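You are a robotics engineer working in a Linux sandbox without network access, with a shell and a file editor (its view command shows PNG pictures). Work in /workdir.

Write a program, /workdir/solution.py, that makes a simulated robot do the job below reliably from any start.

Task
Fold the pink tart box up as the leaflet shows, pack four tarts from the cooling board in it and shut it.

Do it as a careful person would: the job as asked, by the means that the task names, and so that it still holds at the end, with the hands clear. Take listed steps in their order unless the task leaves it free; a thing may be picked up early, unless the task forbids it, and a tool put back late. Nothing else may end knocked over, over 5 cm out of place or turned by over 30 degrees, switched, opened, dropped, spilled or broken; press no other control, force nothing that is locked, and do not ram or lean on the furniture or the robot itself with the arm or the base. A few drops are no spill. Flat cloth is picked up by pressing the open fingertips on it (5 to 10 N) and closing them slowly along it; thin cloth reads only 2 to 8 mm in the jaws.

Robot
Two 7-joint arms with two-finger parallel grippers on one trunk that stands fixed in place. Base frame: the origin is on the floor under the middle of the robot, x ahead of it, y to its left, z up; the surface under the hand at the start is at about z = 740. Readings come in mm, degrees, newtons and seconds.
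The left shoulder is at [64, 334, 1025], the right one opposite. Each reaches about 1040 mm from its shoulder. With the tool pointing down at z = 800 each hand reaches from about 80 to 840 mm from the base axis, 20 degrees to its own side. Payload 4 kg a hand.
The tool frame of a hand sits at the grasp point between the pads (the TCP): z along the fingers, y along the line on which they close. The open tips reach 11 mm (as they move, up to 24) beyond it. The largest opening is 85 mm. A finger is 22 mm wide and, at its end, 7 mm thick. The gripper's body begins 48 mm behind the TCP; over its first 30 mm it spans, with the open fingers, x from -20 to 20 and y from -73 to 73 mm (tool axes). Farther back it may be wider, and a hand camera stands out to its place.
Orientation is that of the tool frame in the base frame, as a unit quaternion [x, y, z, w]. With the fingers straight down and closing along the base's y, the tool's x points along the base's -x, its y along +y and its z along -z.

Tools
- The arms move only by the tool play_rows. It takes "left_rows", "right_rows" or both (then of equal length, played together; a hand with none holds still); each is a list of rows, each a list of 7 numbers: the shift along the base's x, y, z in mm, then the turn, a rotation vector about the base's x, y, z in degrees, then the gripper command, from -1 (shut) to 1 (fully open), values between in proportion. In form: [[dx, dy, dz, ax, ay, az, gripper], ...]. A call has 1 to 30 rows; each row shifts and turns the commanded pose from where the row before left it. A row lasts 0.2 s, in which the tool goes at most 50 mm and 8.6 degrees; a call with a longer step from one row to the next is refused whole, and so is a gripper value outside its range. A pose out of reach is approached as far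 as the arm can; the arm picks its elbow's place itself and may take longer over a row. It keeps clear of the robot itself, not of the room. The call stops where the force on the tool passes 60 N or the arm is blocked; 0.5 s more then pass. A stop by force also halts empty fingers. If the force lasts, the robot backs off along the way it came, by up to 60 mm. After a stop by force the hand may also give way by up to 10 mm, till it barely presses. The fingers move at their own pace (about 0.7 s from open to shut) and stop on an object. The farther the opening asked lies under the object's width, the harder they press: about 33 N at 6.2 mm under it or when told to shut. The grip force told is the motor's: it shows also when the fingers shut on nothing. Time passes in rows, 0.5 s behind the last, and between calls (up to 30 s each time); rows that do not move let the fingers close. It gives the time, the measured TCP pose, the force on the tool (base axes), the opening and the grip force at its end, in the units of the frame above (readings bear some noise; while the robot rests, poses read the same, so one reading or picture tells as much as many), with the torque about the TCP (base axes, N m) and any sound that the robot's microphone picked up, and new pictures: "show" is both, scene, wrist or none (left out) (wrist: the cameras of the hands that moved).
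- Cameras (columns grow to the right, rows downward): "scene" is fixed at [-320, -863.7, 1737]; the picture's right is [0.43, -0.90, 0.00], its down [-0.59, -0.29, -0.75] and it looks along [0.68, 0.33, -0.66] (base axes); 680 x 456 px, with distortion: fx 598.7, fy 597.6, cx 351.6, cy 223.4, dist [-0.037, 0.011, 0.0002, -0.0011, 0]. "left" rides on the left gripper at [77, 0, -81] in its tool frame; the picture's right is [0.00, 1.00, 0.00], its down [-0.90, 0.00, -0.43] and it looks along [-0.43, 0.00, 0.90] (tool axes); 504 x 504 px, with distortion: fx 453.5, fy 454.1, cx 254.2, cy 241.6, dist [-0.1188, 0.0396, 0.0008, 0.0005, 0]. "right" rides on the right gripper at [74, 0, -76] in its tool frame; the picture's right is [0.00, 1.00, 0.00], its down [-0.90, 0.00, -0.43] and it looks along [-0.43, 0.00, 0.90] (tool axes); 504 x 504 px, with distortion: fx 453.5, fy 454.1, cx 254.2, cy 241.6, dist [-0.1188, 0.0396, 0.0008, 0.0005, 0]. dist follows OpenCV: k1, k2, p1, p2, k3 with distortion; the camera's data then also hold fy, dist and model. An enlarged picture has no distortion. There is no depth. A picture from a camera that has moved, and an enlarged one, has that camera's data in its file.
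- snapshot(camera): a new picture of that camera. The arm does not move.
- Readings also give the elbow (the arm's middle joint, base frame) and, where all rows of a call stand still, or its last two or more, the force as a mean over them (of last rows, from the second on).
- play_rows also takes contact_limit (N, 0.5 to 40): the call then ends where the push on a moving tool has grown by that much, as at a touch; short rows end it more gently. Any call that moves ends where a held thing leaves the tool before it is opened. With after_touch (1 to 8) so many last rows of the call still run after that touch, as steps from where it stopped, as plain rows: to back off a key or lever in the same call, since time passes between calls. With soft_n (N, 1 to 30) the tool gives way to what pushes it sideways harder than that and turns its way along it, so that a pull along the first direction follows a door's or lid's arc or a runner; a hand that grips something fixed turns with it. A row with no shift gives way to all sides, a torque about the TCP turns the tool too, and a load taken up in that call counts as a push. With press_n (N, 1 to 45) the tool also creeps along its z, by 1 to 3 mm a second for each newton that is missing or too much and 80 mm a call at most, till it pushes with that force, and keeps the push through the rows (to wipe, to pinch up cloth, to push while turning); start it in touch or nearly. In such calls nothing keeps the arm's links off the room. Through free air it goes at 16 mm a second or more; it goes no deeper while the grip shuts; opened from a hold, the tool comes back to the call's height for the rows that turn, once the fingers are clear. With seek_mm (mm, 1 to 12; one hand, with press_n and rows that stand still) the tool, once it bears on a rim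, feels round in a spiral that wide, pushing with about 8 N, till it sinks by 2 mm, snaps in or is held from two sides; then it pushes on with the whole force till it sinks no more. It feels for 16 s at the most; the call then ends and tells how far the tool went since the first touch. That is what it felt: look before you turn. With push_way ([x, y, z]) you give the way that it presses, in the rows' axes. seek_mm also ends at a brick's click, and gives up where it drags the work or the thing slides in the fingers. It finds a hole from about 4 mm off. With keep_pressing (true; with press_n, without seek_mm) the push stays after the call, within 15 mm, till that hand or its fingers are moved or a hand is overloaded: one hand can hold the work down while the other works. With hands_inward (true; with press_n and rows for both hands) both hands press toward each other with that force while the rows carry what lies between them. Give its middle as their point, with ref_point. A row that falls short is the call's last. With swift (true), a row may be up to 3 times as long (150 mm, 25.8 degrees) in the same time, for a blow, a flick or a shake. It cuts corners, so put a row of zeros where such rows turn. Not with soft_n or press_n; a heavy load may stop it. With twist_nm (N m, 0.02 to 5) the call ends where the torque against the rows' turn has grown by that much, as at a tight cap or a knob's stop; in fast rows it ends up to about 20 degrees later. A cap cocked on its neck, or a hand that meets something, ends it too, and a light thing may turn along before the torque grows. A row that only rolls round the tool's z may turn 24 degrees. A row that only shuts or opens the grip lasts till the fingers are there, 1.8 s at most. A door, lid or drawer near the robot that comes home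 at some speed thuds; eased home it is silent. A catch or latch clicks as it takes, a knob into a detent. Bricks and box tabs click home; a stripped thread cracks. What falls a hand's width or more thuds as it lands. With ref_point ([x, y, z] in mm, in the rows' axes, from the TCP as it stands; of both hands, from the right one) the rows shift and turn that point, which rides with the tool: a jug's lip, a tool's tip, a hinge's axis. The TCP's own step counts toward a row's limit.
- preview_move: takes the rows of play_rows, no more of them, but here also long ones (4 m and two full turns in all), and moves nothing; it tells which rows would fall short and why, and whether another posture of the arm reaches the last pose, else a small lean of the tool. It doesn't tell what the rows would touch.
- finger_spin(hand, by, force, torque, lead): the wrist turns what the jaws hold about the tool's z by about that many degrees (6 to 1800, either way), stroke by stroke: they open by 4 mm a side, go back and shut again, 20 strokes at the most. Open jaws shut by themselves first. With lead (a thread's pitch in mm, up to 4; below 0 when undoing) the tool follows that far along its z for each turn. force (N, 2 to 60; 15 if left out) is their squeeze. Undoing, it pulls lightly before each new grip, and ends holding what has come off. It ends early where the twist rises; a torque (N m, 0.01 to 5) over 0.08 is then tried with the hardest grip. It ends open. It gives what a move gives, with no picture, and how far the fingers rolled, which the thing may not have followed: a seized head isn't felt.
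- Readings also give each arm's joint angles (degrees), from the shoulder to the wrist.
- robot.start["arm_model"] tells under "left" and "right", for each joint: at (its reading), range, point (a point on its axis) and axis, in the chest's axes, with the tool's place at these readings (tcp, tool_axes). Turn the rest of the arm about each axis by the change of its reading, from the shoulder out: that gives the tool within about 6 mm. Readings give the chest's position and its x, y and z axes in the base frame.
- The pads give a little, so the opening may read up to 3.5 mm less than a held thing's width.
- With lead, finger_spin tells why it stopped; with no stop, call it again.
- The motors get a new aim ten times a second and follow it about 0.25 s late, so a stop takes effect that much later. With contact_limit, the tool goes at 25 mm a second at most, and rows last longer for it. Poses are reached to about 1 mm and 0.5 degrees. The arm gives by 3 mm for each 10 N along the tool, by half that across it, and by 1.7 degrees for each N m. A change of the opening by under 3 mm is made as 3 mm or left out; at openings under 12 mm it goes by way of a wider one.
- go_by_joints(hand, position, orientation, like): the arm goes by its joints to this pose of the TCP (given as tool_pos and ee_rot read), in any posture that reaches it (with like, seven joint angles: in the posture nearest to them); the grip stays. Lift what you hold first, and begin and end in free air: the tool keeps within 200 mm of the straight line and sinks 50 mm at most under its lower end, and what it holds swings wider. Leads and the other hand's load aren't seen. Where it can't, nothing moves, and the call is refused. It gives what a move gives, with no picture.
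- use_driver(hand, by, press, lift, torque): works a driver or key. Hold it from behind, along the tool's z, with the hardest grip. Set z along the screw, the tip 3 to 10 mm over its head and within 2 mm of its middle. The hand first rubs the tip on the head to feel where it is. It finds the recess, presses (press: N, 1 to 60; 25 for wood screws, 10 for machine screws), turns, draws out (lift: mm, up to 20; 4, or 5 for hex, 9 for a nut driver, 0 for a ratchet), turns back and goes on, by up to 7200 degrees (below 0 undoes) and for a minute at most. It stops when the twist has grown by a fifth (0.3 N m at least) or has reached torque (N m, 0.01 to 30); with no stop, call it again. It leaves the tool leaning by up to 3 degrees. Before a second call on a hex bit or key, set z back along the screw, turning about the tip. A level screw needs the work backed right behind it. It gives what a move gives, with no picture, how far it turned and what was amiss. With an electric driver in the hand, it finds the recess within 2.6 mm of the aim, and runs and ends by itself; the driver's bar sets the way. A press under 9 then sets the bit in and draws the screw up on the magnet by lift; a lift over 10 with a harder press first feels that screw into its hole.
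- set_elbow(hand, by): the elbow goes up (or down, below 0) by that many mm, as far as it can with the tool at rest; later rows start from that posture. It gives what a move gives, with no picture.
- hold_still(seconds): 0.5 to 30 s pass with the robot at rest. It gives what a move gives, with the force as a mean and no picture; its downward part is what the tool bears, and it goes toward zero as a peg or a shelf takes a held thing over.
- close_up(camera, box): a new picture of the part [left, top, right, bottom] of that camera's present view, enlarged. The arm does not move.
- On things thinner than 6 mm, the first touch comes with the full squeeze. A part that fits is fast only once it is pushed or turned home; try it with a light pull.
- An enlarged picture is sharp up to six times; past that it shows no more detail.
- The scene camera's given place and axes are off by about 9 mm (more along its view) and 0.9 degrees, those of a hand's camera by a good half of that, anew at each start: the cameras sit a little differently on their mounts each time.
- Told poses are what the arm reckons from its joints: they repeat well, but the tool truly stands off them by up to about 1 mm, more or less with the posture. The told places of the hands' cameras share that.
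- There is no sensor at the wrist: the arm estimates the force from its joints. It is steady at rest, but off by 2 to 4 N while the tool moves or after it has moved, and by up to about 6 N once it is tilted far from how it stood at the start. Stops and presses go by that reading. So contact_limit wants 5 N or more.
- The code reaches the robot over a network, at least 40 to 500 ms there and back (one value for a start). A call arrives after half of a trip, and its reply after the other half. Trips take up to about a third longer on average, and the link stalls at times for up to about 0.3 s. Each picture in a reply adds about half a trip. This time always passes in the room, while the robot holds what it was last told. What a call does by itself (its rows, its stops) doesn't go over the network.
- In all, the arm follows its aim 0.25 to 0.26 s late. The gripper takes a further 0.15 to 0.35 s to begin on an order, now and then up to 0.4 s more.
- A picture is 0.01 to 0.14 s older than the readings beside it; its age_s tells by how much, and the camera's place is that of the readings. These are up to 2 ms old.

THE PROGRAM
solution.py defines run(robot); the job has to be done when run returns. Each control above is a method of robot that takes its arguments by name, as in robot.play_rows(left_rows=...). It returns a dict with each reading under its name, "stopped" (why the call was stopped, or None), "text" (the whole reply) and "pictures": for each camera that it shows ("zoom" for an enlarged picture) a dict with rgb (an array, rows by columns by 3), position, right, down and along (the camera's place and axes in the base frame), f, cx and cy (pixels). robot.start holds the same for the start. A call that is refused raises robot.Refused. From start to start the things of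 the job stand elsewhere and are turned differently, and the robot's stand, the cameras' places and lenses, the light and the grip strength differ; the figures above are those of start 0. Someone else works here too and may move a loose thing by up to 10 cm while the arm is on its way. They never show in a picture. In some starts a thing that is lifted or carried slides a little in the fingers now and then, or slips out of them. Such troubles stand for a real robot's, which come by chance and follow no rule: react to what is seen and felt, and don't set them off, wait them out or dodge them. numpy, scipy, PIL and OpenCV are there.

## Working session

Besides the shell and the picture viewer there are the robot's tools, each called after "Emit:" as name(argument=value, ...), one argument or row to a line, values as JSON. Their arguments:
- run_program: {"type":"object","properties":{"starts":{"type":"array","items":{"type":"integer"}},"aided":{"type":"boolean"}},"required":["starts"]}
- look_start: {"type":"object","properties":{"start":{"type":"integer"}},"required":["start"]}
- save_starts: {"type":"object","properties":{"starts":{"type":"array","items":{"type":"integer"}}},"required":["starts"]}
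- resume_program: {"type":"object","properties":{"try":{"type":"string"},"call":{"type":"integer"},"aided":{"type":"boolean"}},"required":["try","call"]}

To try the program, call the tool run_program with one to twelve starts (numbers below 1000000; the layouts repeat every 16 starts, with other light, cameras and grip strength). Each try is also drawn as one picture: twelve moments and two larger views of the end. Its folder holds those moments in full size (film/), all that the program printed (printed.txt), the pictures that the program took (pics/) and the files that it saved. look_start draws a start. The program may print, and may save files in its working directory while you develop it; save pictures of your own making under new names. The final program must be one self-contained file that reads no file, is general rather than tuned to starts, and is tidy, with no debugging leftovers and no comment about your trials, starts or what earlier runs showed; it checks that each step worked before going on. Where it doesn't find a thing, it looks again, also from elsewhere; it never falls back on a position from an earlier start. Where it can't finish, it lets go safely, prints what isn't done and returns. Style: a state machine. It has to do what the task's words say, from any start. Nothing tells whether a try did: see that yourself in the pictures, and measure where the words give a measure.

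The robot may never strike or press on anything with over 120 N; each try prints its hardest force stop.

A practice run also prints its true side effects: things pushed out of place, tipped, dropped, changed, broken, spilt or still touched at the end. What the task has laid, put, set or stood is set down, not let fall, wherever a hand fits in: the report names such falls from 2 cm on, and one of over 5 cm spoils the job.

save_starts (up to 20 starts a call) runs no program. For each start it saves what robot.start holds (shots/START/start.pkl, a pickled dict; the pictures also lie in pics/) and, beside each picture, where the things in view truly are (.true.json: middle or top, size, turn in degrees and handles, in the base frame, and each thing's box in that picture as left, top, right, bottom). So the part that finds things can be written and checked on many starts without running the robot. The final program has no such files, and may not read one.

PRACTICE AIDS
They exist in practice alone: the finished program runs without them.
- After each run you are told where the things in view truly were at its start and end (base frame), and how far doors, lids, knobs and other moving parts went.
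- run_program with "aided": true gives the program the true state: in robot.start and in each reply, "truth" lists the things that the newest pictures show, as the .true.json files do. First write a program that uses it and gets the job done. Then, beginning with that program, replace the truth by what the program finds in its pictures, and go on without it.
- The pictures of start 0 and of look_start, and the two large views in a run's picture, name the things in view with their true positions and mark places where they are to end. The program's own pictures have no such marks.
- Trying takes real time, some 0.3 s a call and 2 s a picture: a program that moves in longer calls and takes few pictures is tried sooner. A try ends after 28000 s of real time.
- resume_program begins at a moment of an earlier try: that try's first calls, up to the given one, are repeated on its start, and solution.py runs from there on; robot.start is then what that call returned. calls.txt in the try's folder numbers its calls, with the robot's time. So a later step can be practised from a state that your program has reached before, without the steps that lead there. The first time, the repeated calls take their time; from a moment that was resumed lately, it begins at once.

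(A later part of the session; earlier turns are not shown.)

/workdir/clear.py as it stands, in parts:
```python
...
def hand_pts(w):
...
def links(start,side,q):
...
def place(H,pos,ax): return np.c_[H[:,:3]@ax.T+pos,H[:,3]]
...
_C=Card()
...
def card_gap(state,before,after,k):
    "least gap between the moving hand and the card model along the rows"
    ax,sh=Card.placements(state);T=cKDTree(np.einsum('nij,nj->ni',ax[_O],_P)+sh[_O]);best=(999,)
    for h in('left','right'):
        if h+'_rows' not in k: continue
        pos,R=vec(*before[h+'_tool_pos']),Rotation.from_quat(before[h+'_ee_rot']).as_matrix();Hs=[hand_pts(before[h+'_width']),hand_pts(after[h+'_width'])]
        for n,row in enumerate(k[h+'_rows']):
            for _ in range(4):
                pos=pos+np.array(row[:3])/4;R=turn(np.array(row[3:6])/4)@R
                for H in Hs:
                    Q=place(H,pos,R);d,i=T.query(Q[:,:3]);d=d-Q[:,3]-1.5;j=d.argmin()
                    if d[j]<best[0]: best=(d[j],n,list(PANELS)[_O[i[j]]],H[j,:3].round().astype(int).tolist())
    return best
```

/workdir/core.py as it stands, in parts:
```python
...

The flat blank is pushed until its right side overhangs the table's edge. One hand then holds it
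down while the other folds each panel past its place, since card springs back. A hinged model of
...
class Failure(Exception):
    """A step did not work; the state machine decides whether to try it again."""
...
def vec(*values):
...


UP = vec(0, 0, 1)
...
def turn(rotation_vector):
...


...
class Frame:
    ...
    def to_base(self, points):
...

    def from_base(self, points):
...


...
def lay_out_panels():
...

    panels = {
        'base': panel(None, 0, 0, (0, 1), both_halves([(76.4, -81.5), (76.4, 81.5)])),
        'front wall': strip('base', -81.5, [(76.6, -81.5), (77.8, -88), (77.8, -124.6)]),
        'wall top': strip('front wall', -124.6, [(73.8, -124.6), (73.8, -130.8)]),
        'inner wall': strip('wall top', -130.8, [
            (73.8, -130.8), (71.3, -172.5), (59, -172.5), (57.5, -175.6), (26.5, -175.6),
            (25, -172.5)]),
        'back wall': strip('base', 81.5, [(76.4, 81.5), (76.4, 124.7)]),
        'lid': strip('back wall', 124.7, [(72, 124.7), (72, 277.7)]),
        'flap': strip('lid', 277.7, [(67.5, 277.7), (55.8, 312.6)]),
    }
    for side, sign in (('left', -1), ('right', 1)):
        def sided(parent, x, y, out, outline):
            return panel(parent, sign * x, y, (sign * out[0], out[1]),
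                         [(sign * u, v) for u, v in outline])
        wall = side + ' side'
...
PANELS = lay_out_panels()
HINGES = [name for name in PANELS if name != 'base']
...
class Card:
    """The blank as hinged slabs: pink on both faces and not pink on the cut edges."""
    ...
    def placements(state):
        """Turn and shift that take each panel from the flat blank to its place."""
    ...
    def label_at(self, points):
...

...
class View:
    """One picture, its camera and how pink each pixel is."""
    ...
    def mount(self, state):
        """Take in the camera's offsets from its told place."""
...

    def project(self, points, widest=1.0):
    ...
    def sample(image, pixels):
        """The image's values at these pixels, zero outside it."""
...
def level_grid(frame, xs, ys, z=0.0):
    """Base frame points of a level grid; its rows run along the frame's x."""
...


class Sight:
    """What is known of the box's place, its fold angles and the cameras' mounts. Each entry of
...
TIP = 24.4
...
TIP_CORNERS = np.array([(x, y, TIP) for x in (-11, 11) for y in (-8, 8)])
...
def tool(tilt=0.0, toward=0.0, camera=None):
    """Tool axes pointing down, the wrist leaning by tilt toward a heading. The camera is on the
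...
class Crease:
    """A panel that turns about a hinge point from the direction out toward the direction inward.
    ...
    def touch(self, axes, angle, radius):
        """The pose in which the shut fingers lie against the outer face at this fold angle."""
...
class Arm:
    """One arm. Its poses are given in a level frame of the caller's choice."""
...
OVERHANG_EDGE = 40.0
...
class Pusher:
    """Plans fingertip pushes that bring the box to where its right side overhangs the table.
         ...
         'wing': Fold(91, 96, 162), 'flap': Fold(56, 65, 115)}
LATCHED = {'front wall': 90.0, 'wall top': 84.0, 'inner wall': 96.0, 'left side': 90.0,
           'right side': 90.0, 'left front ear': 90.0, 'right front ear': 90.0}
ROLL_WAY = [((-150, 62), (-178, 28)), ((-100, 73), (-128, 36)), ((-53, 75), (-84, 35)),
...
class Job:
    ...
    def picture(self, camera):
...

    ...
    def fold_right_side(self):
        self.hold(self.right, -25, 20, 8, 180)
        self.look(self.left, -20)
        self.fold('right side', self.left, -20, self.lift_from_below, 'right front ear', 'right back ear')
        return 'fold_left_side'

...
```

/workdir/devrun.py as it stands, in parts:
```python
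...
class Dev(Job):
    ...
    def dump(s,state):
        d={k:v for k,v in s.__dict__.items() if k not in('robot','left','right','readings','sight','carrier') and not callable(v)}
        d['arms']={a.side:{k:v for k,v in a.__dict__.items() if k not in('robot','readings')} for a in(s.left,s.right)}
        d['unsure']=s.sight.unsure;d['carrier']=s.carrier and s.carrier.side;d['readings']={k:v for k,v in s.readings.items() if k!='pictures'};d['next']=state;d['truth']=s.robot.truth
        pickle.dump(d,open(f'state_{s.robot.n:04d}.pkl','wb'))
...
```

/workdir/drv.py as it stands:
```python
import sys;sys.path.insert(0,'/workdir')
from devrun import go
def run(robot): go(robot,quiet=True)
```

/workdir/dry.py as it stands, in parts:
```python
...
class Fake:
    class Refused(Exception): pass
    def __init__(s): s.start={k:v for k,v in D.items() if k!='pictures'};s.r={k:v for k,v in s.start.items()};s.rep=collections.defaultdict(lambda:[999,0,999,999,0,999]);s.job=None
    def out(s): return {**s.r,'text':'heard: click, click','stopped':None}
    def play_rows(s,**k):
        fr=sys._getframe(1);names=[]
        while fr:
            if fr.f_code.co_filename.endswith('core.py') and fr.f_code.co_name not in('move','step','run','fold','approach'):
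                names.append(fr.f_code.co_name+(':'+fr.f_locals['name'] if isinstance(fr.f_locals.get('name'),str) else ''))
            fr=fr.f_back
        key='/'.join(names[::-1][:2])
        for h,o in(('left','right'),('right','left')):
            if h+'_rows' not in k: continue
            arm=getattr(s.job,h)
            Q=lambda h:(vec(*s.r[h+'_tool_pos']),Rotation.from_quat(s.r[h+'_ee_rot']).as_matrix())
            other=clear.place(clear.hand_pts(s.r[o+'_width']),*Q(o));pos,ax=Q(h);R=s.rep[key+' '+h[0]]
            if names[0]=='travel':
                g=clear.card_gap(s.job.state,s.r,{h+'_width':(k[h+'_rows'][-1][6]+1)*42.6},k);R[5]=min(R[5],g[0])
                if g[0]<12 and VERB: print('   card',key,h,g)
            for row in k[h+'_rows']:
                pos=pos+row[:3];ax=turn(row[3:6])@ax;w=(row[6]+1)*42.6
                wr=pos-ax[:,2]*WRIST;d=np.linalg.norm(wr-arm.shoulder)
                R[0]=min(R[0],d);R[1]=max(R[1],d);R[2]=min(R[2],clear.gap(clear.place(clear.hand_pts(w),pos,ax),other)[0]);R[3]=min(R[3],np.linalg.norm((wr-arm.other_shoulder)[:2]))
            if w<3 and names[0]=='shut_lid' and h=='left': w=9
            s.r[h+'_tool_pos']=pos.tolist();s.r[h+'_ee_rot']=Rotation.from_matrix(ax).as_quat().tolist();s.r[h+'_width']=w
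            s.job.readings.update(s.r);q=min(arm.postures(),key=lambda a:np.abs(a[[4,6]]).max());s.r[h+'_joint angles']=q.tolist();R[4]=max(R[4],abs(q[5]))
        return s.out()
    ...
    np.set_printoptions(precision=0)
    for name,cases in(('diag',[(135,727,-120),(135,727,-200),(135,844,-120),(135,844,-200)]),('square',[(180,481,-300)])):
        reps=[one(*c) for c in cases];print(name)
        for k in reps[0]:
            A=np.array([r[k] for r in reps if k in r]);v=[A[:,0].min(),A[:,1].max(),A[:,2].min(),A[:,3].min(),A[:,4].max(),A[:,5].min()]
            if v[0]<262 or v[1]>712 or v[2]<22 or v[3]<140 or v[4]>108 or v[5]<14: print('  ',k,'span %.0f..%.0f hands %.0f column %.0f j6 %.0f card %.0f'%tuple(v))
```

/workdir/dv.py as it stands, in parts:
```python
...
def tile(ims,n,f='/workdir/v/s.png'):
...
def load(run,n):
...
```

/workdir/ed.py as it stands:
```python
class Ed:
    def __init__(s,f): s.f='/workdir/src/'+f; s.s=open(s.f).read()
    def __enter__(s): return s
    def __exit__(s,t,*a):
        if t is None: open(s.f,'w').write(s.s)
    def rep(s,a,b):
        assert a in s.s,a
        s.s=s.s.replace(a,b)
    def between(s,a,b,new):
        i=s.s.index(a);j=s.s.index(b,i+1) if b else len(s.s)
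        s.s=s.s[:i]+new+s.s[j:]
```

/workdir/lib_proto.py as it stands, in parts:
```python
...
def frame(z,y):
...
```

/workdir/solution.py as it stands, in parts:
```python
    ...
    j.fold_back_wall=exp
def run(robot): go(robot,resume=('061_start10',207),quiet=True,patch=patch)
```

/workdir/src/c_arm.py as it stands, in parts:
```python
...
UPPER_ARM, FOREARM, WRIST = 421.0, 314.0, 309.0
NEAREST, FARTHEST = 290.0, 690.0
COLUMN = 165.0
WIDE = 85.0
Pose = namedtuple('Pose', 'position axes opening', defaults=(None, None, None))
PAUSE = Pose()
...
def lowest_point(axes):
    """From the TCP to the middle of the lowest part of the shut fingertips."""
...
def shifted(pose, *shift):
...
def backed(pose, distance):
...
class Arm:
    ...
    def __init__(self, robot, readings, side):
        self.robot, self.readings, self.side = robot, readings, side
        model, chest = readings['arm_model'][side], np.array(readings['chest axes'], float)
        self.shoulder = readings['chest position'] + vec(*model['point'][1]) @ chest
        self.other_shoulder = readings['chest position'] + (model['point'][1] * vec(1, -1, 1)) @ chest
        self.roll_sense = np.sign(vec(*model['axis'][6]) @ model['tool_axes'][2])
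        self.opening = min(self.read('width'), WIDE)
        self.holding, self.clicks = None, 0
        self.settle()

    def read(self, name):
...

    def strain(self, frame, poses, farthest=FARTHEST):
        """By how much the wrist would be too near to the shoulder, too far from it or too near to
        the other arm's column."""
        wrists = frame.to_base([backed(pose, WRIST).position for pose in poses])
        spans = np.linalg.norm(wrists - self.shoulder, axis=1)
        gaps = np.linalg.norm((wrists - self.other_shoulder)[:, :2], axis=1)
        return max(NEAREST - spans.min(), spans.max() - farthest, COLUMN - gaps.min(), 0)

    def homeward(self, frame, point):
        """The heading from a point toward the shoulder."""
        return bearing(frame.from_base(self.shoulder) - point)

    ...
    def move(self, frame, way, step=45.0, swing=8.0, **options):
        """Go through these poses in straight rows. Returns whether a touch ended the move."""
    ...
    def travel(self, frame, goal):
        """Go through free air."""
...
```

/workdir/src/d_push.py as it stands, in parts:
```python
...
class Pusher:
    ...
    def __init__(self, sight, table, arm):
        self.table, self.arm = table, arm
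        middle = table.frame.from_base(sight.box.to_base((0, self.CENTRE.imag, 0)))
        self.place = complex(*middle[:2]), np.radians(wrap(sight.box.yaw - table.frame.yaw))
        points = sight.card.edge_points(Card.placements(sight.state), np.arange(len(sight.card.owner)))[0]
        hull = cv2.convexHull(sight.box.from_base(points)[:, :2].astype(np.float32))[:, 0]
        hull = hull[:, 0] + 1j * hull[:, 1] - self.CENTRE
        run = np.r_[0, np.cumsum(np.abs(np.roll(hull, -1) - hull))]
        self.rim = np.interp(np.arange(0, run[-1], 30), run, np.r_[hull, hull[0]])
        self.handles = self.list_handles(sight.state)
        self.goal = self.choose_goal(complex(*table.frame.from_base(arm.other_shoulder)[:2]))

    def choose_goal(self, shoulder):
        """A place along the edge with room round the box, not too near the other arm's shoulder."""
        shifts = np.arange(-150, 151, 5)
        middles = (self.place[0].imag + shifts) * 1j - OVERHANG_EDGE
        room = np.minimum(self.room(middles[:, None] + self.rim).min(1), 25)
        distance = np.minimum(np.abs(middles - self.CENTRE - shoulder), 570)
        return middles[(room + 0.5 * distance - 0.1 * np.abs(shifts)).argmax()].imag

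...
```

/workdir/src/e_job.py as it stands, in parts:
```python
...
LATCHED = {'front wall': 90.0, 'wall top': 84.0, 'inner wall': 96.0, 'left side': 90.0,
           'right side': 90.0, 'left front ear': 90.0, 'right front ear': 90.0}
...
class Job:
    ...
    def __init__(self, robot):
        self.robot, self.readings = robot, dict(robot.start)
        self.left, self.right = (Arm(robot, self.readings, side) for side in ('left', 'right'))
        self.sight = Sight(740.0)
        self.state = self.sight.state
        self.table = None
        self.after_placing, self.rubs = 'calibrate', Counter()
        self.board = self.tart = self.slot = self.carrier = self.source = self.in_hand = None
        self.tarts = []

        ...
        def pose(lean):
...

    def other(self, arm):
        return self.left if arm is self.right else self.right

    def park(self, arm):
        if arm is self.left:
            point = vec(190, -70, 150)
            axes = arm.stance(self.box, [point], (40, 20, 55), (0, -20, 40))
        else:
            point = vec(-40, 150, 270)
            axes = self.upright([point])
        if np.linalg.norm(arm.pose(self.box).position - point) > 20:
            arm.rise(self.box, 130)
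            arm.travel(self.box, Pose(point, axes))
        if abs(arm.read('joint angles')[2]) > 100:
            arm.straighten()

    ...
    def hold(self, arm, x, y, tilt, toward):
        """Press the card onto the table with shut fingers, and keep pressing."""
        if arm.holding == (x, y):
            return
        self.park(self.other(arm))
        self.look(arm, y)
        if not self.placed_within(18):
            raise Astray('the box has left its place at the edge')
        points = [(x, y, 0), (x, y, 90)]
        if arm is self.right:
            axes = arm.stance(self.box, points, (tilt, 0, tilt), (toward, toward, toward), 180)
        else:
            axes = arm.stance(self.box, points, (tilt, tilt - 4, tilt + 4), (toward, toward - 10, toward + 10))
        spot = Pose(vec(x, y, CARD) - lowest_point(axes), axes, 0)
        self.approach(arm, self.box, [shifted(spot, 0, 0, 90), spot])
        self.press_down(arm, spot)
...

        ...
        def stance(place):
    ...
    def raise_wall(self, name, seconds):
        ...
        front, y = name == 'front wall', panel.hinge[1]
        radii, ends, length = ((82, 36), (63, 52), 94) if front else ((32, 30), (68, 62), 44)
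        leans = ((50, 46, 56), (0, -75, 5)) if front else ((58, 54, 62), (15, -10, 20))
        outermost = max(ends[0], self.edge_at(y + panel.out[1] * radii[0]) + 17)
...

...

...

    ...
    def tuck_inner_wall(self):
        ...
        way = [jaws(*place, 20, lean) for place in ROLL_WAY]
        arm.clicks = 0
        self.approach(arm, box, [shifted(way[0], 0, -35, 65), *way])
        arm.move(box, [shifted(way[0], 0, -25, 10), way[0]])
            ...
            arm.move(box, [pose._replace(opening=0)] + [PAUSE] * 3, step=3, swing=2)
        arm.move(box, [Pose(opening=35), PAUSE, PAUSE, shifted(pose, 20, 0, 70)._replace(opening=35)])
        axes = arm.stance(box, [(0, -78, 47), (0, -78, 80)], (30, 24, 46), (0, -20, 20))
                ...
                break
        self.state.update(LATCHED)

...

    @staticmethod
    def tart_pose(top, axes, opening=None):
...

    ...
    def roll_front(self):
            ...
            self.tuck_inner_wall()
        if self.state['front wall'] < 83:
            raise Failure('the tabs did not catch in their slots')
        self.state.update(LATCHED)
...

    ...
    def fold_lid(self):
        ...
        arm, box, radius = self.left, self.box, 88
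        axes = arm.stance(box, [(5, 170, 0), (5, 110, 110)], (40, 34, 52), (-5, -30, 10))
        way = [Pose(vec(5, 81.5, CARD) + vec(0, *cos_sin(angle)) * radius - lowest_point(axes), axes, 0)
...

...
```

View /workdir/v/s.png

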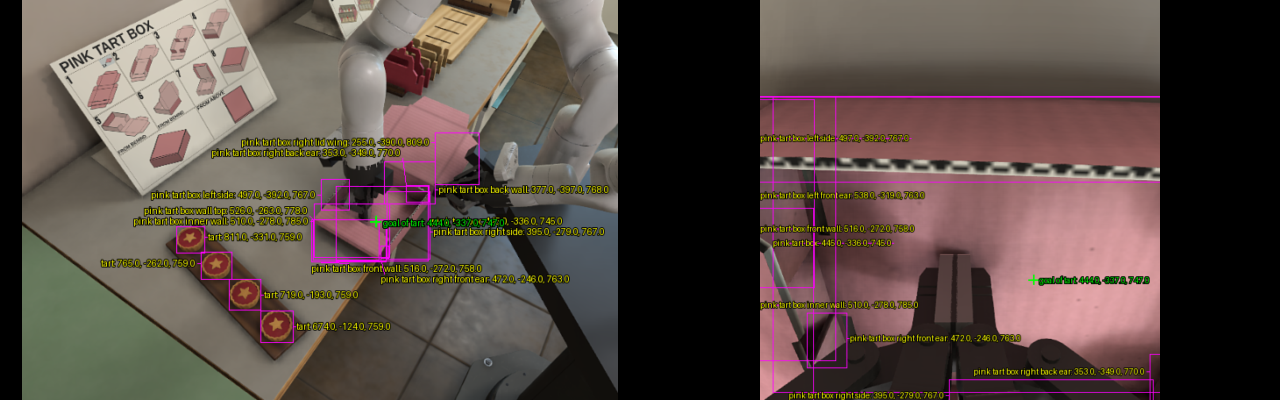

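```bash
cd /workdir && f=$(ls runs/064_start10/film/* | tail -1); python -c "
import cv2
im=cv2.imread('$f');print(im.shape);cv2.imwrite('v/s.png',cv2.resize(im[90:290,340:600],None,fx=4,fy=4,interpolation=cv2.INTER_CUBIC))"
```

```text
(400, 640, 3)
```

View /workdir/v/s.png

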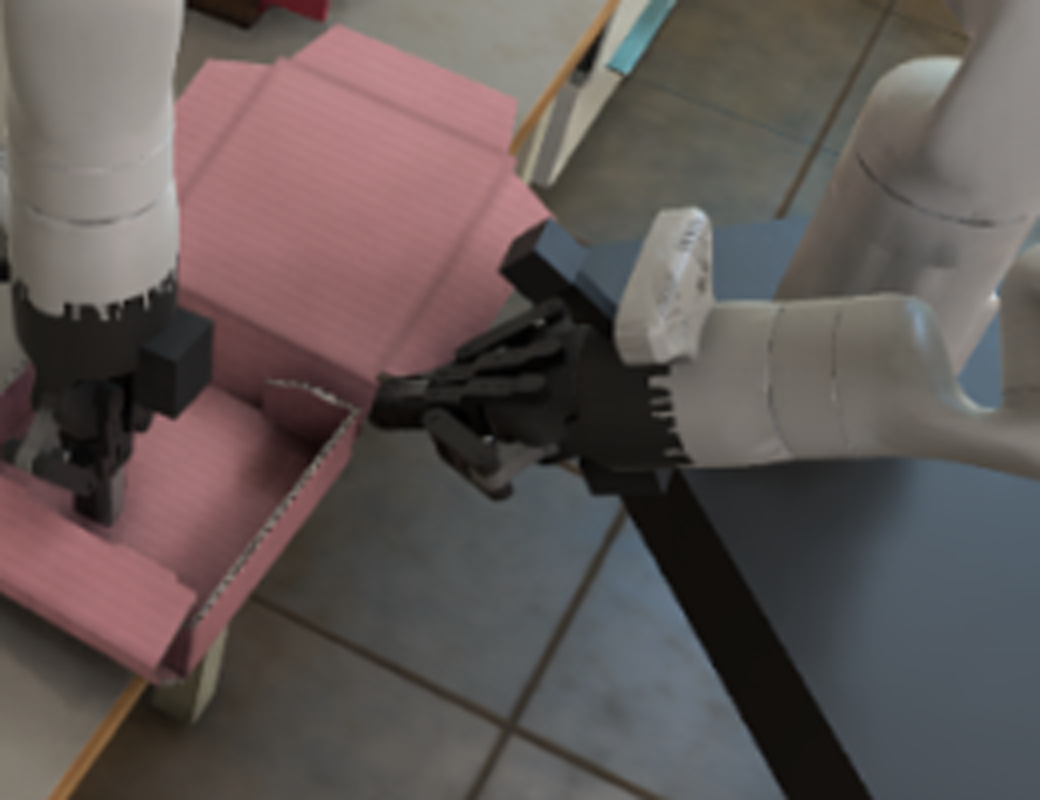

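```bash
cd /workdir && cat > t_o.py <<'EOF'
from dv import *
ims=[]
s0=load('061_start10',55)[0];B=s0.box
for n in (17,20,41,43,45,47):
    s,v,t,d=load('061_start10',n);v.mount(s0.state)
    xs=np.arange(-100,420,1.2);ys=np.arange(-50,520,1.2)
    g=level_grid(B,xs,ys);im=np.ascontiguousarray(View.sample(np.asarray(v.picture['rgb'])[...,::-1].copy(),v.project(g)))
    im=np.clip(im*1.5,0,255).astype(np.uint8)
    for x in range(0,400,100):
        for y in range(0,500,100): cv2.circle(im,(int((x+100)/1.2),int((y+50)/1.2)),2,(0,255,255),-1)
    cv2.putText(im,f'{n} eye{np.round(B.from_base(v.eye)).astype(int).tolist()}',(5,20),0,0.6,(0,0,255),2);ims.append(im)
tile(ims,3);print(B.origin,B.yaw,B.from_base([(64,-334,740),(64,334,740),(0,0,740)]))
EOF
python t_o.py
```

```text
[ 434.64 -333.81  739.06] 132.9580436083974 [[ 252.44  271.39    0.94]
 [ 741.31 -183.83    0.94]
 [ 540.49   90.62    0.94]]
```

View /workdir/v/s.png

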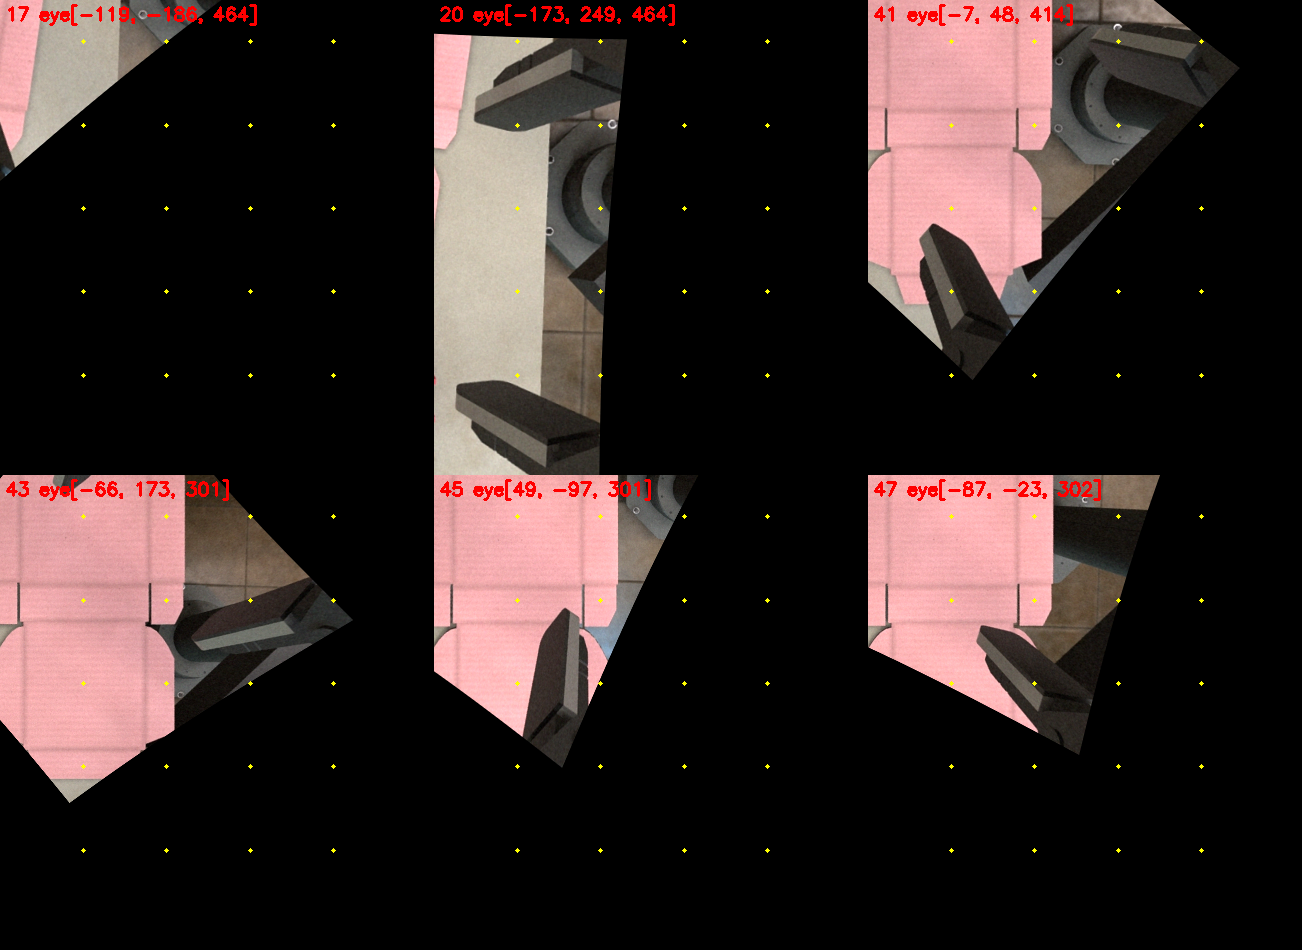

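```bash
cd /workdir && cat > t_c.py <<'EOF'
from dv import *
import clear
from scipy.spatial import cKDTree
st={'x':0,'y':0,'z':0,'yaw':0,**{n:0. for n in HINGES}}
st.update({'right side':90,'left side':90,'right back ear':91,'right front ear':90})
names=list(PANELS)
g=np.array([(x,y,1.5) for x in np.arange(60,123,1.) for y in np.arange(-20,260,1.)]);l=clear._C.label_at(g);P=g[l>0];O=l[l>0].astype(int)-1
SK=np.array([(x, side*np.interp(b,(0,37,51,88),(8,13,30,62)), TIP-b) for b in np.arange(0,88,1.) for x in np.linspace(-11,11,5) for side in(-1,1)])
def test(tilt,h,r0,r1,x0=68,x1=62,RW=0,col=(255,275)):
    axes=tool(tilt,h);out=[]
    plate=1e3
    for a in np.r_[-8,np.linspace(0,94.5,14)]:
        x=np.interp(a,(25,60),(x0,x1));c=Crease((x,81.5,1.5),(0,1,0),UP,44,right=77)
        p=c.touch(axes,a,np.interp(a,(0,60),(r0,r1)))
        ax,sh=Card.placements({**st,'back wall':min(max(a,0),90),'right wing':RW})
        Q=np.einsum('nij,nj->ni',ax[O],P)+sh[O];S=p.position+SK@axes.T
        m=np.isin(O,[names.index('right wing'),names.index('lid')]);d=cKDTree(Q[m]).query(S)[0].min()-1.5
        m=O==names.index('right side');d2=cKDTree(Q[m]).query(S)[0].min()-1.5
        out.append((d,d2))
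        for dx in ((0,40) if a<0 else (0,)):
            H=clear.place(clear.hand_pts(0),p.position+(dx,0,0),axes)
            u=(H[:,0]-col[0])*0.707+(H[:,1]-col[1])*0.707+105
            plate=min(plate,(np.hypot(np.minimum(u,0),np.maximum(H[:,2],0))-H[:,3]).min())
    o=np.array(out);print(tilt,h,r0,r1,'wing',np.round(o[1:,0]).astype(int),'side %.0f plate %.0f'%(o[:,1].min(),plate))
for a in [(58,10,32,30),(58,0,32,30),(58,-10,32,30),(58,-20,32,30),(58,-20,29,27),(52,-20,29,27),(58,-30,29,27),(62,-20,29,27),(58,-10,27,25),(58,-20,27,22),(58,-15,28,20)]: test(*a)
EOF
python t_c.py
```

```text
58 10 32 30 wing [ 1 -1 -1 -1  3  7  6  5  4  4  3  2  0  0] side 1 plate -5
58 0 32 30 wing [ 3  3  2  1  3  7  7  6  5  4  3  1 -1 -1] side 0 plate 0
58 -10 32 30 wing [ 5  6  5  6  7  8  9  7  5  4  2 -1 -1 -1] side 1 plate 16
58 -20 32 30 wing [ 8  9 10 10 11 12 11  9  6  3 -1 -1 -1 -1] side 0 plate 30
58 -20 29 27 wing [10 10 11 12 12 13 14 11  9  5  2 -1 -1 -1] side 0 plate 32
52 -20 29 27 wing [12 11 12 11 11 11 11  8  5  3 -1 -1 -1 -1] side -0 plate 36
58 -30 29 27 wing [14 14 15 16 17 17 16 13  9  4 -1 -1 -1 -1] side 0 plate 41
62 -20 29 27 wing [10  9 11 13 13 15 15 13 11  8  4 -1 -1 -1] side 1 plate 29
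58 -10 27 25 wing [ 9  8  9  9 10 11 13 12 10  8  5  2 -1 -1] side 0 plate 20
58 -20 27 22 wing [12 11 12 14 15 16 17 16 13 10  5  0 -1 -1] side 0 plate 33
58 -15 28 20 wing [10  9 10 12 13 14 16 16 15 12  8  3 -1 -1] side 1 plate 29
```

```bash
cd /workdir && cat > t_g.py <<'EOF'
from dv import *
import re,os
seen={}
for f in sorted(glob.glob('runs/0[4-6]*_start*/state_00[12]*.pkl')):
    d=pickle.load(open(f,'rb'))
    if d['next']=='place_box' and d.get('table') is not None and hasattr(d['table'],'room'): seen[int(re.search(r'start(\d+)',f)[1])%16]=(f,d)
class R: pass
for k in sorted(seen):
    f,d=seen[k];s=Sight(740);s.state.update(d['state']);arm=Arm(None,d['readings'],'right');T=d['table']
    p=Pusher(s,T,arm);sh=np.arange(-150,151,25)
    mids=(p.place[0].imag+sh)*1j-OVERHANG_EDGE
    room=p.room(mids[:,None]+p.rim).min(1)
    org=complex(-40,p.goal-55);own=complex(*T.frame.from_base(arm.shoulder)[:2])-org;ot=complex(*T.frame.from_base(arm.other_shoulder)[:2])-org
    print(k,'x%.0f yaw%.0f shift%.0f R(%.0f,%.0f) L(%.0f,%.0f)'%(p.place[0].real,np.degrees(p.place[1]),p.goal-p.place[0].imag,own.real,own.imag,ot.real,ot.imag),np.minimum(room,99).astype(int))
EOF
python t_g.py
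```

```text
0 x-145 yaw-4 shift0 R(310,288) L(783,-186) [12 39 63 89 99 99 99 95 76 55 36 21 10]
1 x-137 yaw-18 shift15 R(309,344) L(784,-128) [ 0  0  0  0  0  0 10 35 62 87 99 99 99]
2 x-151 yaw5 shift50 R(481,363) L(481,-308) [ 0  0  0  0  0  0 16 42 61 39 27  8  0]
3 x-268 yaw-14 shift0 R(263,253) L(734,-224) [ 8 31 54 78 99 99 80 61 41 23  7  0  2]
4 x-214 yaw11 shift0 R(262,336) L(736,-138) [ 0  0  0  0 13 35 58 81 99 99 90 71 57]
5 x-149 yaw-11 shift0 R(267,384) L(737,-87) [ 0  0  0  0 11 33 58 81 99 91 73 51 35]
6 x-123 yaw-1 shift0 R(310,383) L(784,-90) [ 0  0 14 39 62 84 99 89 72 50 34 15 10]
7 x-225 yaw-1 shift70 R(310,246) L(785,-227) [ 0  0  0  0  0  0  0  0  6 32 56 37 23]
8 x-241 yaw1 shift0 R(264,269) L(738,-205) [ 0  0  0  7 29 46 68 72 51 32 17  0  0]
9 x-209 yaw-52 shift0 R(312,265) L(786,-209) [62 71 86 99 99 99 99 99 99 99 99 99 99]
10 x-224 yaw6 shift0 R(261,273) L(736,-201) [ 0  0  0 14 37 64 87 77 58 36 21  2  0]
14 x-212 yaw4 shift25 R(260,353) L(734,-120) [ 0  0  0  0  0  0  4 28 52 77 86 69 53]
15 x-165 yaw2 shift15 R(476,354) L(477,-314) [ 0  0  5 30 54 80 63 43 28  9  0  4  0]
```

```bash
cd /workdir && python lg.py 061_start15 213 246 full | grep -v snap | cut -c1-235 | sed 's/g[0-9.]* j7=/ /;s/left hand out of reach,approached as far as the arm can://'
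```

```text
   track True 0.94 0.3s err[-1.9,0.3,0.9] -0.0 WT84/81 | est
215 travel:754<approach L4 tip[118.6,114.8,73.0] F[-4.8,-3.3,2.9] w0.0 88/55/12/98/64/56/-146,el525 |box[-1.8,-0.7] -0.0
216 raise_wall:1327<fold_back_wall L3 tip[107.1,109.7,-26.5] F[-4.4,-3.6,2.2] w0.0 88/68/14/95/66/50/-155,el441 |box[-1.8,-0.7] -0.0
217 touches:714<raise_wall L1 tip[66.8,109.1,-26.3] F[-3.8,-2.3,2.6] w0.0 84/68/16/93/68/48/-152,el437 |box[-1.8,-0.7] -0.0
218 raise_wall:1330<fold_back_wall L15 tip[65.5,97.9,24.7] F[0.6,5.3,-9.6] w0.0 84/60/17/100/71/46/-152,el491 |box[-5.8,-1.8] 1.0 BW72 RW-12
219 wait:648<raise_wall L0 tip[64.6,97.0,25.2] F[0.0,5.2,-9.6] w0.0 84/60/17/100/71/46/-152,el491 R0 tip[-13.6,-28.6,4.5] F[0.4,-0.5,32.8] w0.0g14.1 j7=38/62/5/55/-10/67/-32,el480 |b
220 raise_wall:1332<fold_back_wall L7 tip[117.4,121.8,85.1] F[-3.8,-2.1,1.9] w0.0 88/54/12/96/62/57/-142,el531 |box[-6.8,-1.8] 2.0 ~ARMS 41
221 rise:798<look L2 tip[118.3,121.8,116.9] F[-5.4,-2.1,1.2] w0.0 87/50/12/96/61/59/-139,el553 |box[-6.8,-1.8] 2.0 BW27 ~ARMS 25
222 travel:754<look L4 tip[123.5,109.6,194.4] F[-3.4,-0.7,0.8] w85.2 77/30/6/108/62/45/-118,el650 |box[-6.8,-1.8] 2.0 ~ARMS 28
   track True 0.84 2.0s err[-1.1,0.8,0.9] -0.2 WT84/81 BW18/27 LID-17/0 | est BW18
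== c223 t536 fold_lid err[-1.1,0.8,0.9] -0.2 WT84/81 BW18/27 LID-17/0 edge 41,47 |
224 reaches:764<approach PREVIEW left hand would fall short: row 1,2,3 (row 1: the arm would meet the other arm; short by 7.0 mm and 1.0 degrees; another posture of the arm reaches the last pose)
225 travel:754<park L6 tip[182.6,-70.1,140.5] F[-4.2,-1.2,1.2] w85.2 77/21/10/137/75/36/-142,el677 |box[-1.1,0.8] -0.2
226 reaches:764<approach PREVIEW left hand would fall short: row 3,4,5 (row 3: the arm would meet the other arm; short by 7.0 mm and 0.0 degrees; another posture of the arm reaches the last pose)
227 straighten:783<approach L0 tip[182.2,-69.7,140.5] F[-3.4,-0.4,0.8] w85.2 70/21/1/136/-103/-39/36,el677 |box[-0.1,0.8] -0.2 RS90
228 travel:754<approach L6 tip[58.8,100.7,144.7] F[-3.7,-0.9,1.2] w0.0 59/34/-3/105/-113/-38/68,el634 |box[-0.1,0.8] -0.2 ~ARMS 18 ! row 5 (row 5: the arm would meet the o
229 travel:754<approach L2 tip[58.6,101.1,145.0] F[-3.1,-1.3,2.0] w0.0 59/34/-3/105/-113/-38/68,el634 |box[-0.1,0.8] -0.2 ~ARMS 17 ! row 1 (row 1: the arm would meet the o
230 travel:754<approach L2 tip[58.6,101.1,144.9] F[-3.0,-1.3,2.0] w0.0 59/34/-3/105/-113/-38/68,el634 |box[-0.1,0.8] -0.2 ~ARMS 18 ! row 1 (row 1: the arm would meet the o
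FAILURE fold_lid the left arm stopped: out of reach
231 rise:798<withdraw L2 tip[58.7,101.1,144.9] F[-3.1,-1.4,2.0] w0.0 59/34/-3/105/-113/-38/68,el634 |box[-0.1,0.8] -0.2 ~ARMS 17 ! row 1 (row 1: the arm would meet the oth
232 rise:798<withdraw R5 tip[0.3,-19.1,149.0] F[0.4,0.6,-1.3] w0.0 37/54/5/45/-9/88/-34,el529 |box[1.9,1.7] -0.2 ~ARMS 50
233 travel:754<park R6 tip[-39.7,149.9,245.4] F[0.4,0.5,-1.1] w0.0 25/38/7/60/-4/83/-18,el618 |box[1.9,1.7] -0.2 LID-29
234 travel:754<park L6 tip[174.4,-71.8,131.4] F[-3.2,-0.9,2.1] w0.0 68/21/-1/137/-102/-40/34,el678 |box[1.9,1.7] -0.2
== c234 t565 fold_lid err[1.9,1.7,0.9] -0.2 WT84/81 BW18/27 LID-17/-29 edge 41,47 |
235 travel:754<look R6 tip[-64.5,-24.0,213.6] F[-1.4,0.4,-2.4] w85.2 37/50/6/44/-5/80/-32,el553 |box[1.9,1.7] -0.2
   track True 0.91 0.3s err[-0.7,-0.0,0.9] -0.1 WT84/81 BW18/27 LID-17/-29 | est
238 travel:754<approach R4 tip[-8.6,-24.5,94.6] F[1.5,0.4,-1.5] w0.0 37/58/4/47/-8/81/-32,el508 |box[-0.7,-0.0] -0.1
239 touches:714<press_down R2 tip[-9.3,-25.4,7.0] F[1.9,-0.4,-1.1] w0.0 37/64/3/51/-8/72/-31,el470 |box[-0.7,-0.0] -0.1
240 press_down:1186<hold R6 tip[-10.2,-26.6,4.0] F[13.0,8.0,33.1] w0.0 37/64/3/52/-8/71/-31,el470 |box[-1.7,0.0] -0.1
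241 press_down:1188<hold R3 tip[-10.5,-26.7,3.9] F[6.0,4.3,32.1] w0.0 37/63/3/53/-8/69/-31,el475 |box[-1.7,0.0] -0.1
242 reaches:764<approach PREVIEW left hand would fall short: row 4,5 (row 4: the arm would meet the other arm; short by 68.0 mm and 0.0 degrees; another posture of the arm reaches the last pose)
243 reaches:764<approach PREVIEW left hand would fall short: row 4,5 (row 4: the arm would meet the other arm; short by 68.0 mm and 0.0 degrees; another posture of the arm reaches the last pose)
244 straighten:783<approach L0 tip[171.8,-72.8,131.1] F[-3.5,-1.6,1.3] w0.0 69/21/-0/137/78/39/-145,el677 |box[-2.7,-1.0] -0.1
245 travel:754<approach L6 tip[57.1,104.7,145.1] F[-3.4,-1.5,0.7] w0.0 59/34/-3/104/67/38/-111,el633 |box[-2.7,-1.0] -0.1 ~ARMS 16
246 fold_lid:1572 L2 tip[-3.0,106.1,95.6] F[-3.1,-0.8,2.2] w0.0 82/48/43/101/3/13/-56,el561 |box[-2.7,-1.0] -0.1 ~ARMS 28
```

```bash
cd /workdir
python - <<'EOF'
from ed import Ed
with Ed('c_arm.py') as e:
    e.rep("COLUMN = 165.0\n","COLUMN, LINK = 165.0, 150.0\n")
    e.rep("""        self.other_shoulder = readings['chest position'] + (model['point'][1] * vec(1, -1, 1)) @ chest
""","")
    e.rep("""        self.holding, self.clicks = None, 0
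""","""        self.other, self.holding, self.clicks = None, None, 0
""")
    e.between("    def strain(","    def homeward(",'''    def links(self):
        """Points along the upper arm and the forearm."""
        elbow, wrist = vec(*self.read('elbow')), backed(self.pose(), WRIST).position
        return np.vstack([np.linspace(self.shoulder, elbow, 12), np.linspace(elbow, wrist, 9)])

    def strain(self, frame, poses, farthest=FARTHEST):
        """By how much the wrist would be too near to the shoulder, too far from it, or too near to
        the other arm: to its column, and to its links while it holds the card."""
        wrists = frame.to_base([backed(pose, WRIST).position for pose in poses])
        spans = np.linalg.norm(wrists - self.shoulder, axis=1)
        lacks = [0, NEAREST - spans.min(), spans.max() - farthest,
                 COLUMN - np.linalg.norm((wrists - self.other.shoulder)[:, :2], axis=1).min()]
        if self.other.holding:
            lacks.append(LINK - np.linalg.norm(wrists[:, None] - self.other.links(), axis=2).min())
        return max(lacks)

''')
with Ed('d_push.py') as e:
    e.rep("self.goal = self.choose_goal(complex(*table.frame.from_base(arm.other_shoulder)[:2]))","self.goal = self.choose_goal()")
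    e.between("    def choose_goal(","    @staticmethod",'''    def choose_goal(self):
        """A place along the edge with room round the box, not too near either shoulder."""
        shifts = np.arange(-150, 151, 5)
        middles = (self.place[0].imag + shifts) * 1j - OVERHANG_EDGE
        merit = np.minimum(self.room(middles[:, None] + self.rim).min(1), 25) - 0.1 * np.abs(shifts)
        for arm, enough in ((self.arm, 410), (self.arm.other, 570)):
            shoulder = complex(*self.table.frame.from_base(arm.shoulder)[:2])
            merit += 0.5 * np.minimum(np.abs(middles - self.CENTRE - shoulder), enough)
        return middles[merit.argmax()].imag

''')
with Ed('e_job.py') as e:
    e.rep("""        self.sight = Sight(740.0)
""","""        self.left.other, self.right.other = self.right, self.left
        self.sight = Sight(740.0)
""")
    e.between("    def other(self, arm):","    def park(","")
    e.rep("self.other(arm)","arm.other")
    e.rep("point = vec(-40, 150, 270)","point = vec(-20, 235, 270)")
    e.rep("((32, 30), (68, 62), 44)","((28, 22), (68, 62), 44)")
    e.rep("((58, 54, 62), (15, -10, 20))","((58, 54, 62), (-20, -30, -15))")
    e.rep("[(5, 170, 0), (5, 110, 110)], (40, 34, 52)","[(5, 170, 0), (5, 110, 110), (65, 104, 140)], (40, 34, 52)")
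    e.rep("        arm.clicks = 0\n","")
    e.between("        arm.move(box, [Pose(opening=35), PAUSE, PAUSE, shifted(pose, 20, 0, 70)","        self.state.update(LATCHED)",'''        arm.move(box, [shifted(pose, 0, 0, -4)._replace(opening=0), PAUSE, pose._replace(opening=0)])
        arm.move(box, [Pose(opening=13)] + [PAUSE] * 3)
        arm.move(box, [Pose(opening=35), PAUSE, PAUSE, shifted(pose, 20, 0, 70)._replace(opening=35)])
        axes = arm.stance(box, [(0, -78, 47), (0, -78, 80)], (30, 24, 46), (0, -20, 20))
        seat = Pose(vec(0, -78, 47) - lowest_point(axes), axes, 0)
        arm.travel(box, shifted(seat, 0, 0, 30))
        arm.move(box, [seat])
        arm.move(box, [PAUSE] * 10, press_n=14, push_way=[0, 0, -1])
''')
    e.rep("""        if self.state['front wall'] < 83:
            raise Failure('the tabs did not catch in their slots')""","""        if self.state['front wall'] < 83 or arm.clicks < 2:
            raise Failure('the tabs did not click into their slots')""")
EOF
sed -i 's/arm.other_shoulder/arm.other.shoulder/' dry.py
python - <<'EOF'
s=open('/workdir/dry.py').read()
s=s.replace("[999,0,999,999,0,999]","[999,0,999,999,0,999,999,999]")
s=s.replace("            if w<3 and","""                H=clear.place(clear.hand_pts(w),pos,ax);R[6]=min(R[6],(np.linalg.norm(np.maximum(np.c_[H[:,0]-165,np.abs(H[:,1])-460,H[:,2]-740],0),axis=1)-H[:,3]).min())
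                R[7]=min(R[7],np.linalg.norm(wr-arm.other.links(),axis=1).min())
            if w<3 and""")
s=s.replace("R[4]=max(R[4],abs(q[5]))","R[4]=max(R[4],abs(q[5]));s.r[h+'_elbow']=(arm.shoulder+turn(UP*-q[0])@turn((0,q[1],0))@vec(0,0,UPPER_ARM)).tolist()")
s=s.replace("A[:,5].min()]","A[:,5].min(),A[:,6].min(),A[:,7].min()]").replace("or v[5]<14:","or v[5]<14 or v[6]<25 or v[7]<140:").replace("card %.0f'%tuple(v)","card %.0f plate %.0f link %.0f'%tuple(v)")
s=s.replace("[(135,727,-120),(135,727,-200),(135,844,-120),(135,844,-200)]","[(135,730,-90),(135,730,-160),(135,785,-227),(135,785,-90),(135,844,-120)]")
open('/workdir/dry.py','w').write(s)
s=open('/workdir/t_g.py').read()
s=s.replace("T=d['table']","T=d['table'];arm.other=Arm(None,d['readings'],'left');arm.other.other=arm").replace("arm.other_shoulder","arm.other.shoulder")
open('/workdir/t_g.py','w').write(s)
s=open('/workdir/devrun.py').read()
s=s.replace("if k not in('robot','readings')} for a","if k not in('robot','readings','other')} for a")
open('/workdir/devrun.py','w').write(s)
EOF
python dry.py; python t_g.py | cut -c1-55
```

```text
diag
   fold_back_ears/swing_ear:right back ear r span 295..585 hands 15 column 637 j6 57 card 119 plate 136 link 218
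   fold_front_ears/swing_ear:right front ear r span 394..616 hands 19 column 607 j6 71 card 122 plate 247 link 222
   roll_front/hold l span 357..693 hands 35 column 175 j6 52 card 65 plate 162 link 124
   roll_front/tuck_inner_wall l span 417..701 hands 21 column 345 j6 72 card 33 plate 262 link 256
   fold_right_wing/lift_from_below:right wing l span 436..627 hands 19 column 166 j6 40 card 56 plate -4 link 160
square
   fold_left_side/lift_by_edge:left side r span 606..715 hands 48 column 652 j6 89 card 162 plate 392 link 353
   roll_front/raise_wall:front wall l span 261..363 hands 96 column 487 j6 51 card 69 plate 190 link 363
   roll_front/working_on l span 261..408 hands 30 column 429 j6 51 card 57 plate 236 link 250
   roll_front/tuck_inner_wall l span 262..402 hands 21 column 506 j6 57 card 33 plate 262 link 251
   fold_right_wing/lift_from_below:right wing l span 498..532 hands 19 column 192 j6 53 card 67 plate 97 link 155
   shut_lid l span 259..399 hands 33 column 459 j6 62 card 999 plate 180 link 269
0 x-145 yaw-4 shift0 R(310,288) L(782,-186) [12 39 63 8
1 x-137 yaw-18 shift15 R(309,344) L(784,-128) [ 0  0  0
2 x-151 yaw5 shift45 R(481,368) L(486,-301) [ 0  0  0  
3 x-268 yaw-14 shift-65 R(263,318) L(730,-162) [ 8 31 5
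4 x-214 yaw11 shift0 R(262,336) L(731,-141) [ 0  0  0  
5 x-149 yaw-11 shift0 R(267,384) L(735,-93) [ 0  0  0  
6 x-123 yaw-1 shift0 R(310,383) L(783,-90) [ 0  0 14 39
7 x-225 yaw-1 shift70 R(310,246) L(784,-227) [ 0  0  0 
8 x-241 yaw1 shift-45 R(264,314) L(732,-163) [ 0  0  0 
9 x-209 yaw-52 shift0 R(312,265) L(782,-211) [62 71 86 
10 x-224 yaw6 shift-45 R(261,318) L(733,-157) [ 0  0  0
14 x-212 yaw4 shift25 R(260,353) L(734,-120) [ 0  0  0 
15 x-165 yaw2 shift15 R(476,354) L(477,-314) [ 0  0  5 
```

```bash
cd /workdir && grep -h "lift_from_below" runs/061_start7/log.txt | tail -12 | head -4 | cut -c1-170; cat > t_c.py <<'EOF'
from dv import *
import clear
def test(tilt,h,dx,col):
    axes=tool(tilt,h);c=Crease((72,195,1.5),(1,0,0),UP,35.3);p=c.touch(axes,-10,27.3)
    H=clear.place(clear.hand_pts(0),p.position+(dx,0,0),axes)
    u=(H[:,0]-col[0])*0.707+(H[:,1]-col[1])*0.707+105
    d=np.hypot(np.minimum(u,0),np.maximum(H[:,2],0))-H[:,3]
    top=(p.position+(dx,0,0)+TIP_CORNERS@axes.T)
    print(tilt,h,dx,'plate %.0f'%d.min(),clear.hand_pts(0)[d.argmin()],'tip min x %.0f'%top[:,0].min(),np.round(p.position+axes[:,2]*TIP))
for a in [(50,-15,30),(46,-15,30),(46,-25,30),(46,-35,30),(46,-25,24),(46,-35,24),(44,-25,24)]: test(*a,(310,246))
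EOF
python t_c.py
```

```text
331 t638 reaches:764<approach:1115<lift_from_below:1236 PREVIEW left hand would fall short: row 5, 6 (row 5: the arm would meet the robot's body; short by 28.0 mm and 0.0
332 t648 straighten:783<approach:1116<lift_from_below:1236 L0 tip[182.5, -68.9, 141.1] F[0.2, -1.6, -0.4] w85.1g0.0 j7=66/34/0/108/-89/-12/74,el635 | box[-1.0, -0.8] 0.2 
333 t651 travel:754<approach:1117<lift_from_below:1236 L8 tip[140.5, 194.5, 58.4] F[-1.2, -1.9, 0.2] w0.0g24.5 j7=64/57/-26/93/-38/-25/51,el515 | box[-1.0, -0.8] 0.2 FW89
334 t653 lift_from_below:1238<fold:1224<fold_right_wing:1586 L3 tip[129.2, 194.7, -30.3] F[-0.4, -2.0, -0.1] w0.0g24.5 j7=63/69/-27/88/-29/-30/48,el438 | box[-1.0, -0.8] 
50 -15 30 plate -5 [-48.  10. -85.  13.] tip min x 124 [103. 195. -26.]
46 -15 30 plate 0 [-12.    29.05 -33.58   7.  ] tip min x 124 [103. 195. -28.]
46 -25 30 plate 1 [-48.  10. -85.  13.] tip min x 121 [101. 195. -32.]
46 -35 30 plate -7 [-12.    55.   -63.58   7.  ] tip min x 115 [ 96. 195. -55.]
46 -25 24 plate 2 [-12.    39.43 -45.58   7.  ] tip min x 115 [101. 195. -32.]
46 -35 24 plate -7 [-12.    55.   -63.58   7.  ] tip min x 109 [ 96. 195. -55.]
44 -25 24 plate 3 [-12.    39.43 -45.58   7.  ] tip min x 114 [101. 195. -34.]
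```

```bash
cd /workdir && python - <<'EOF'
from ed import Ed
with Ed('d_push.py') as e: e.rep("(self.arm, 410)","(self.arm, 430)")
EOF
cp drv.py solution.py && python -c "import dv"
```

```text
(no output)
```

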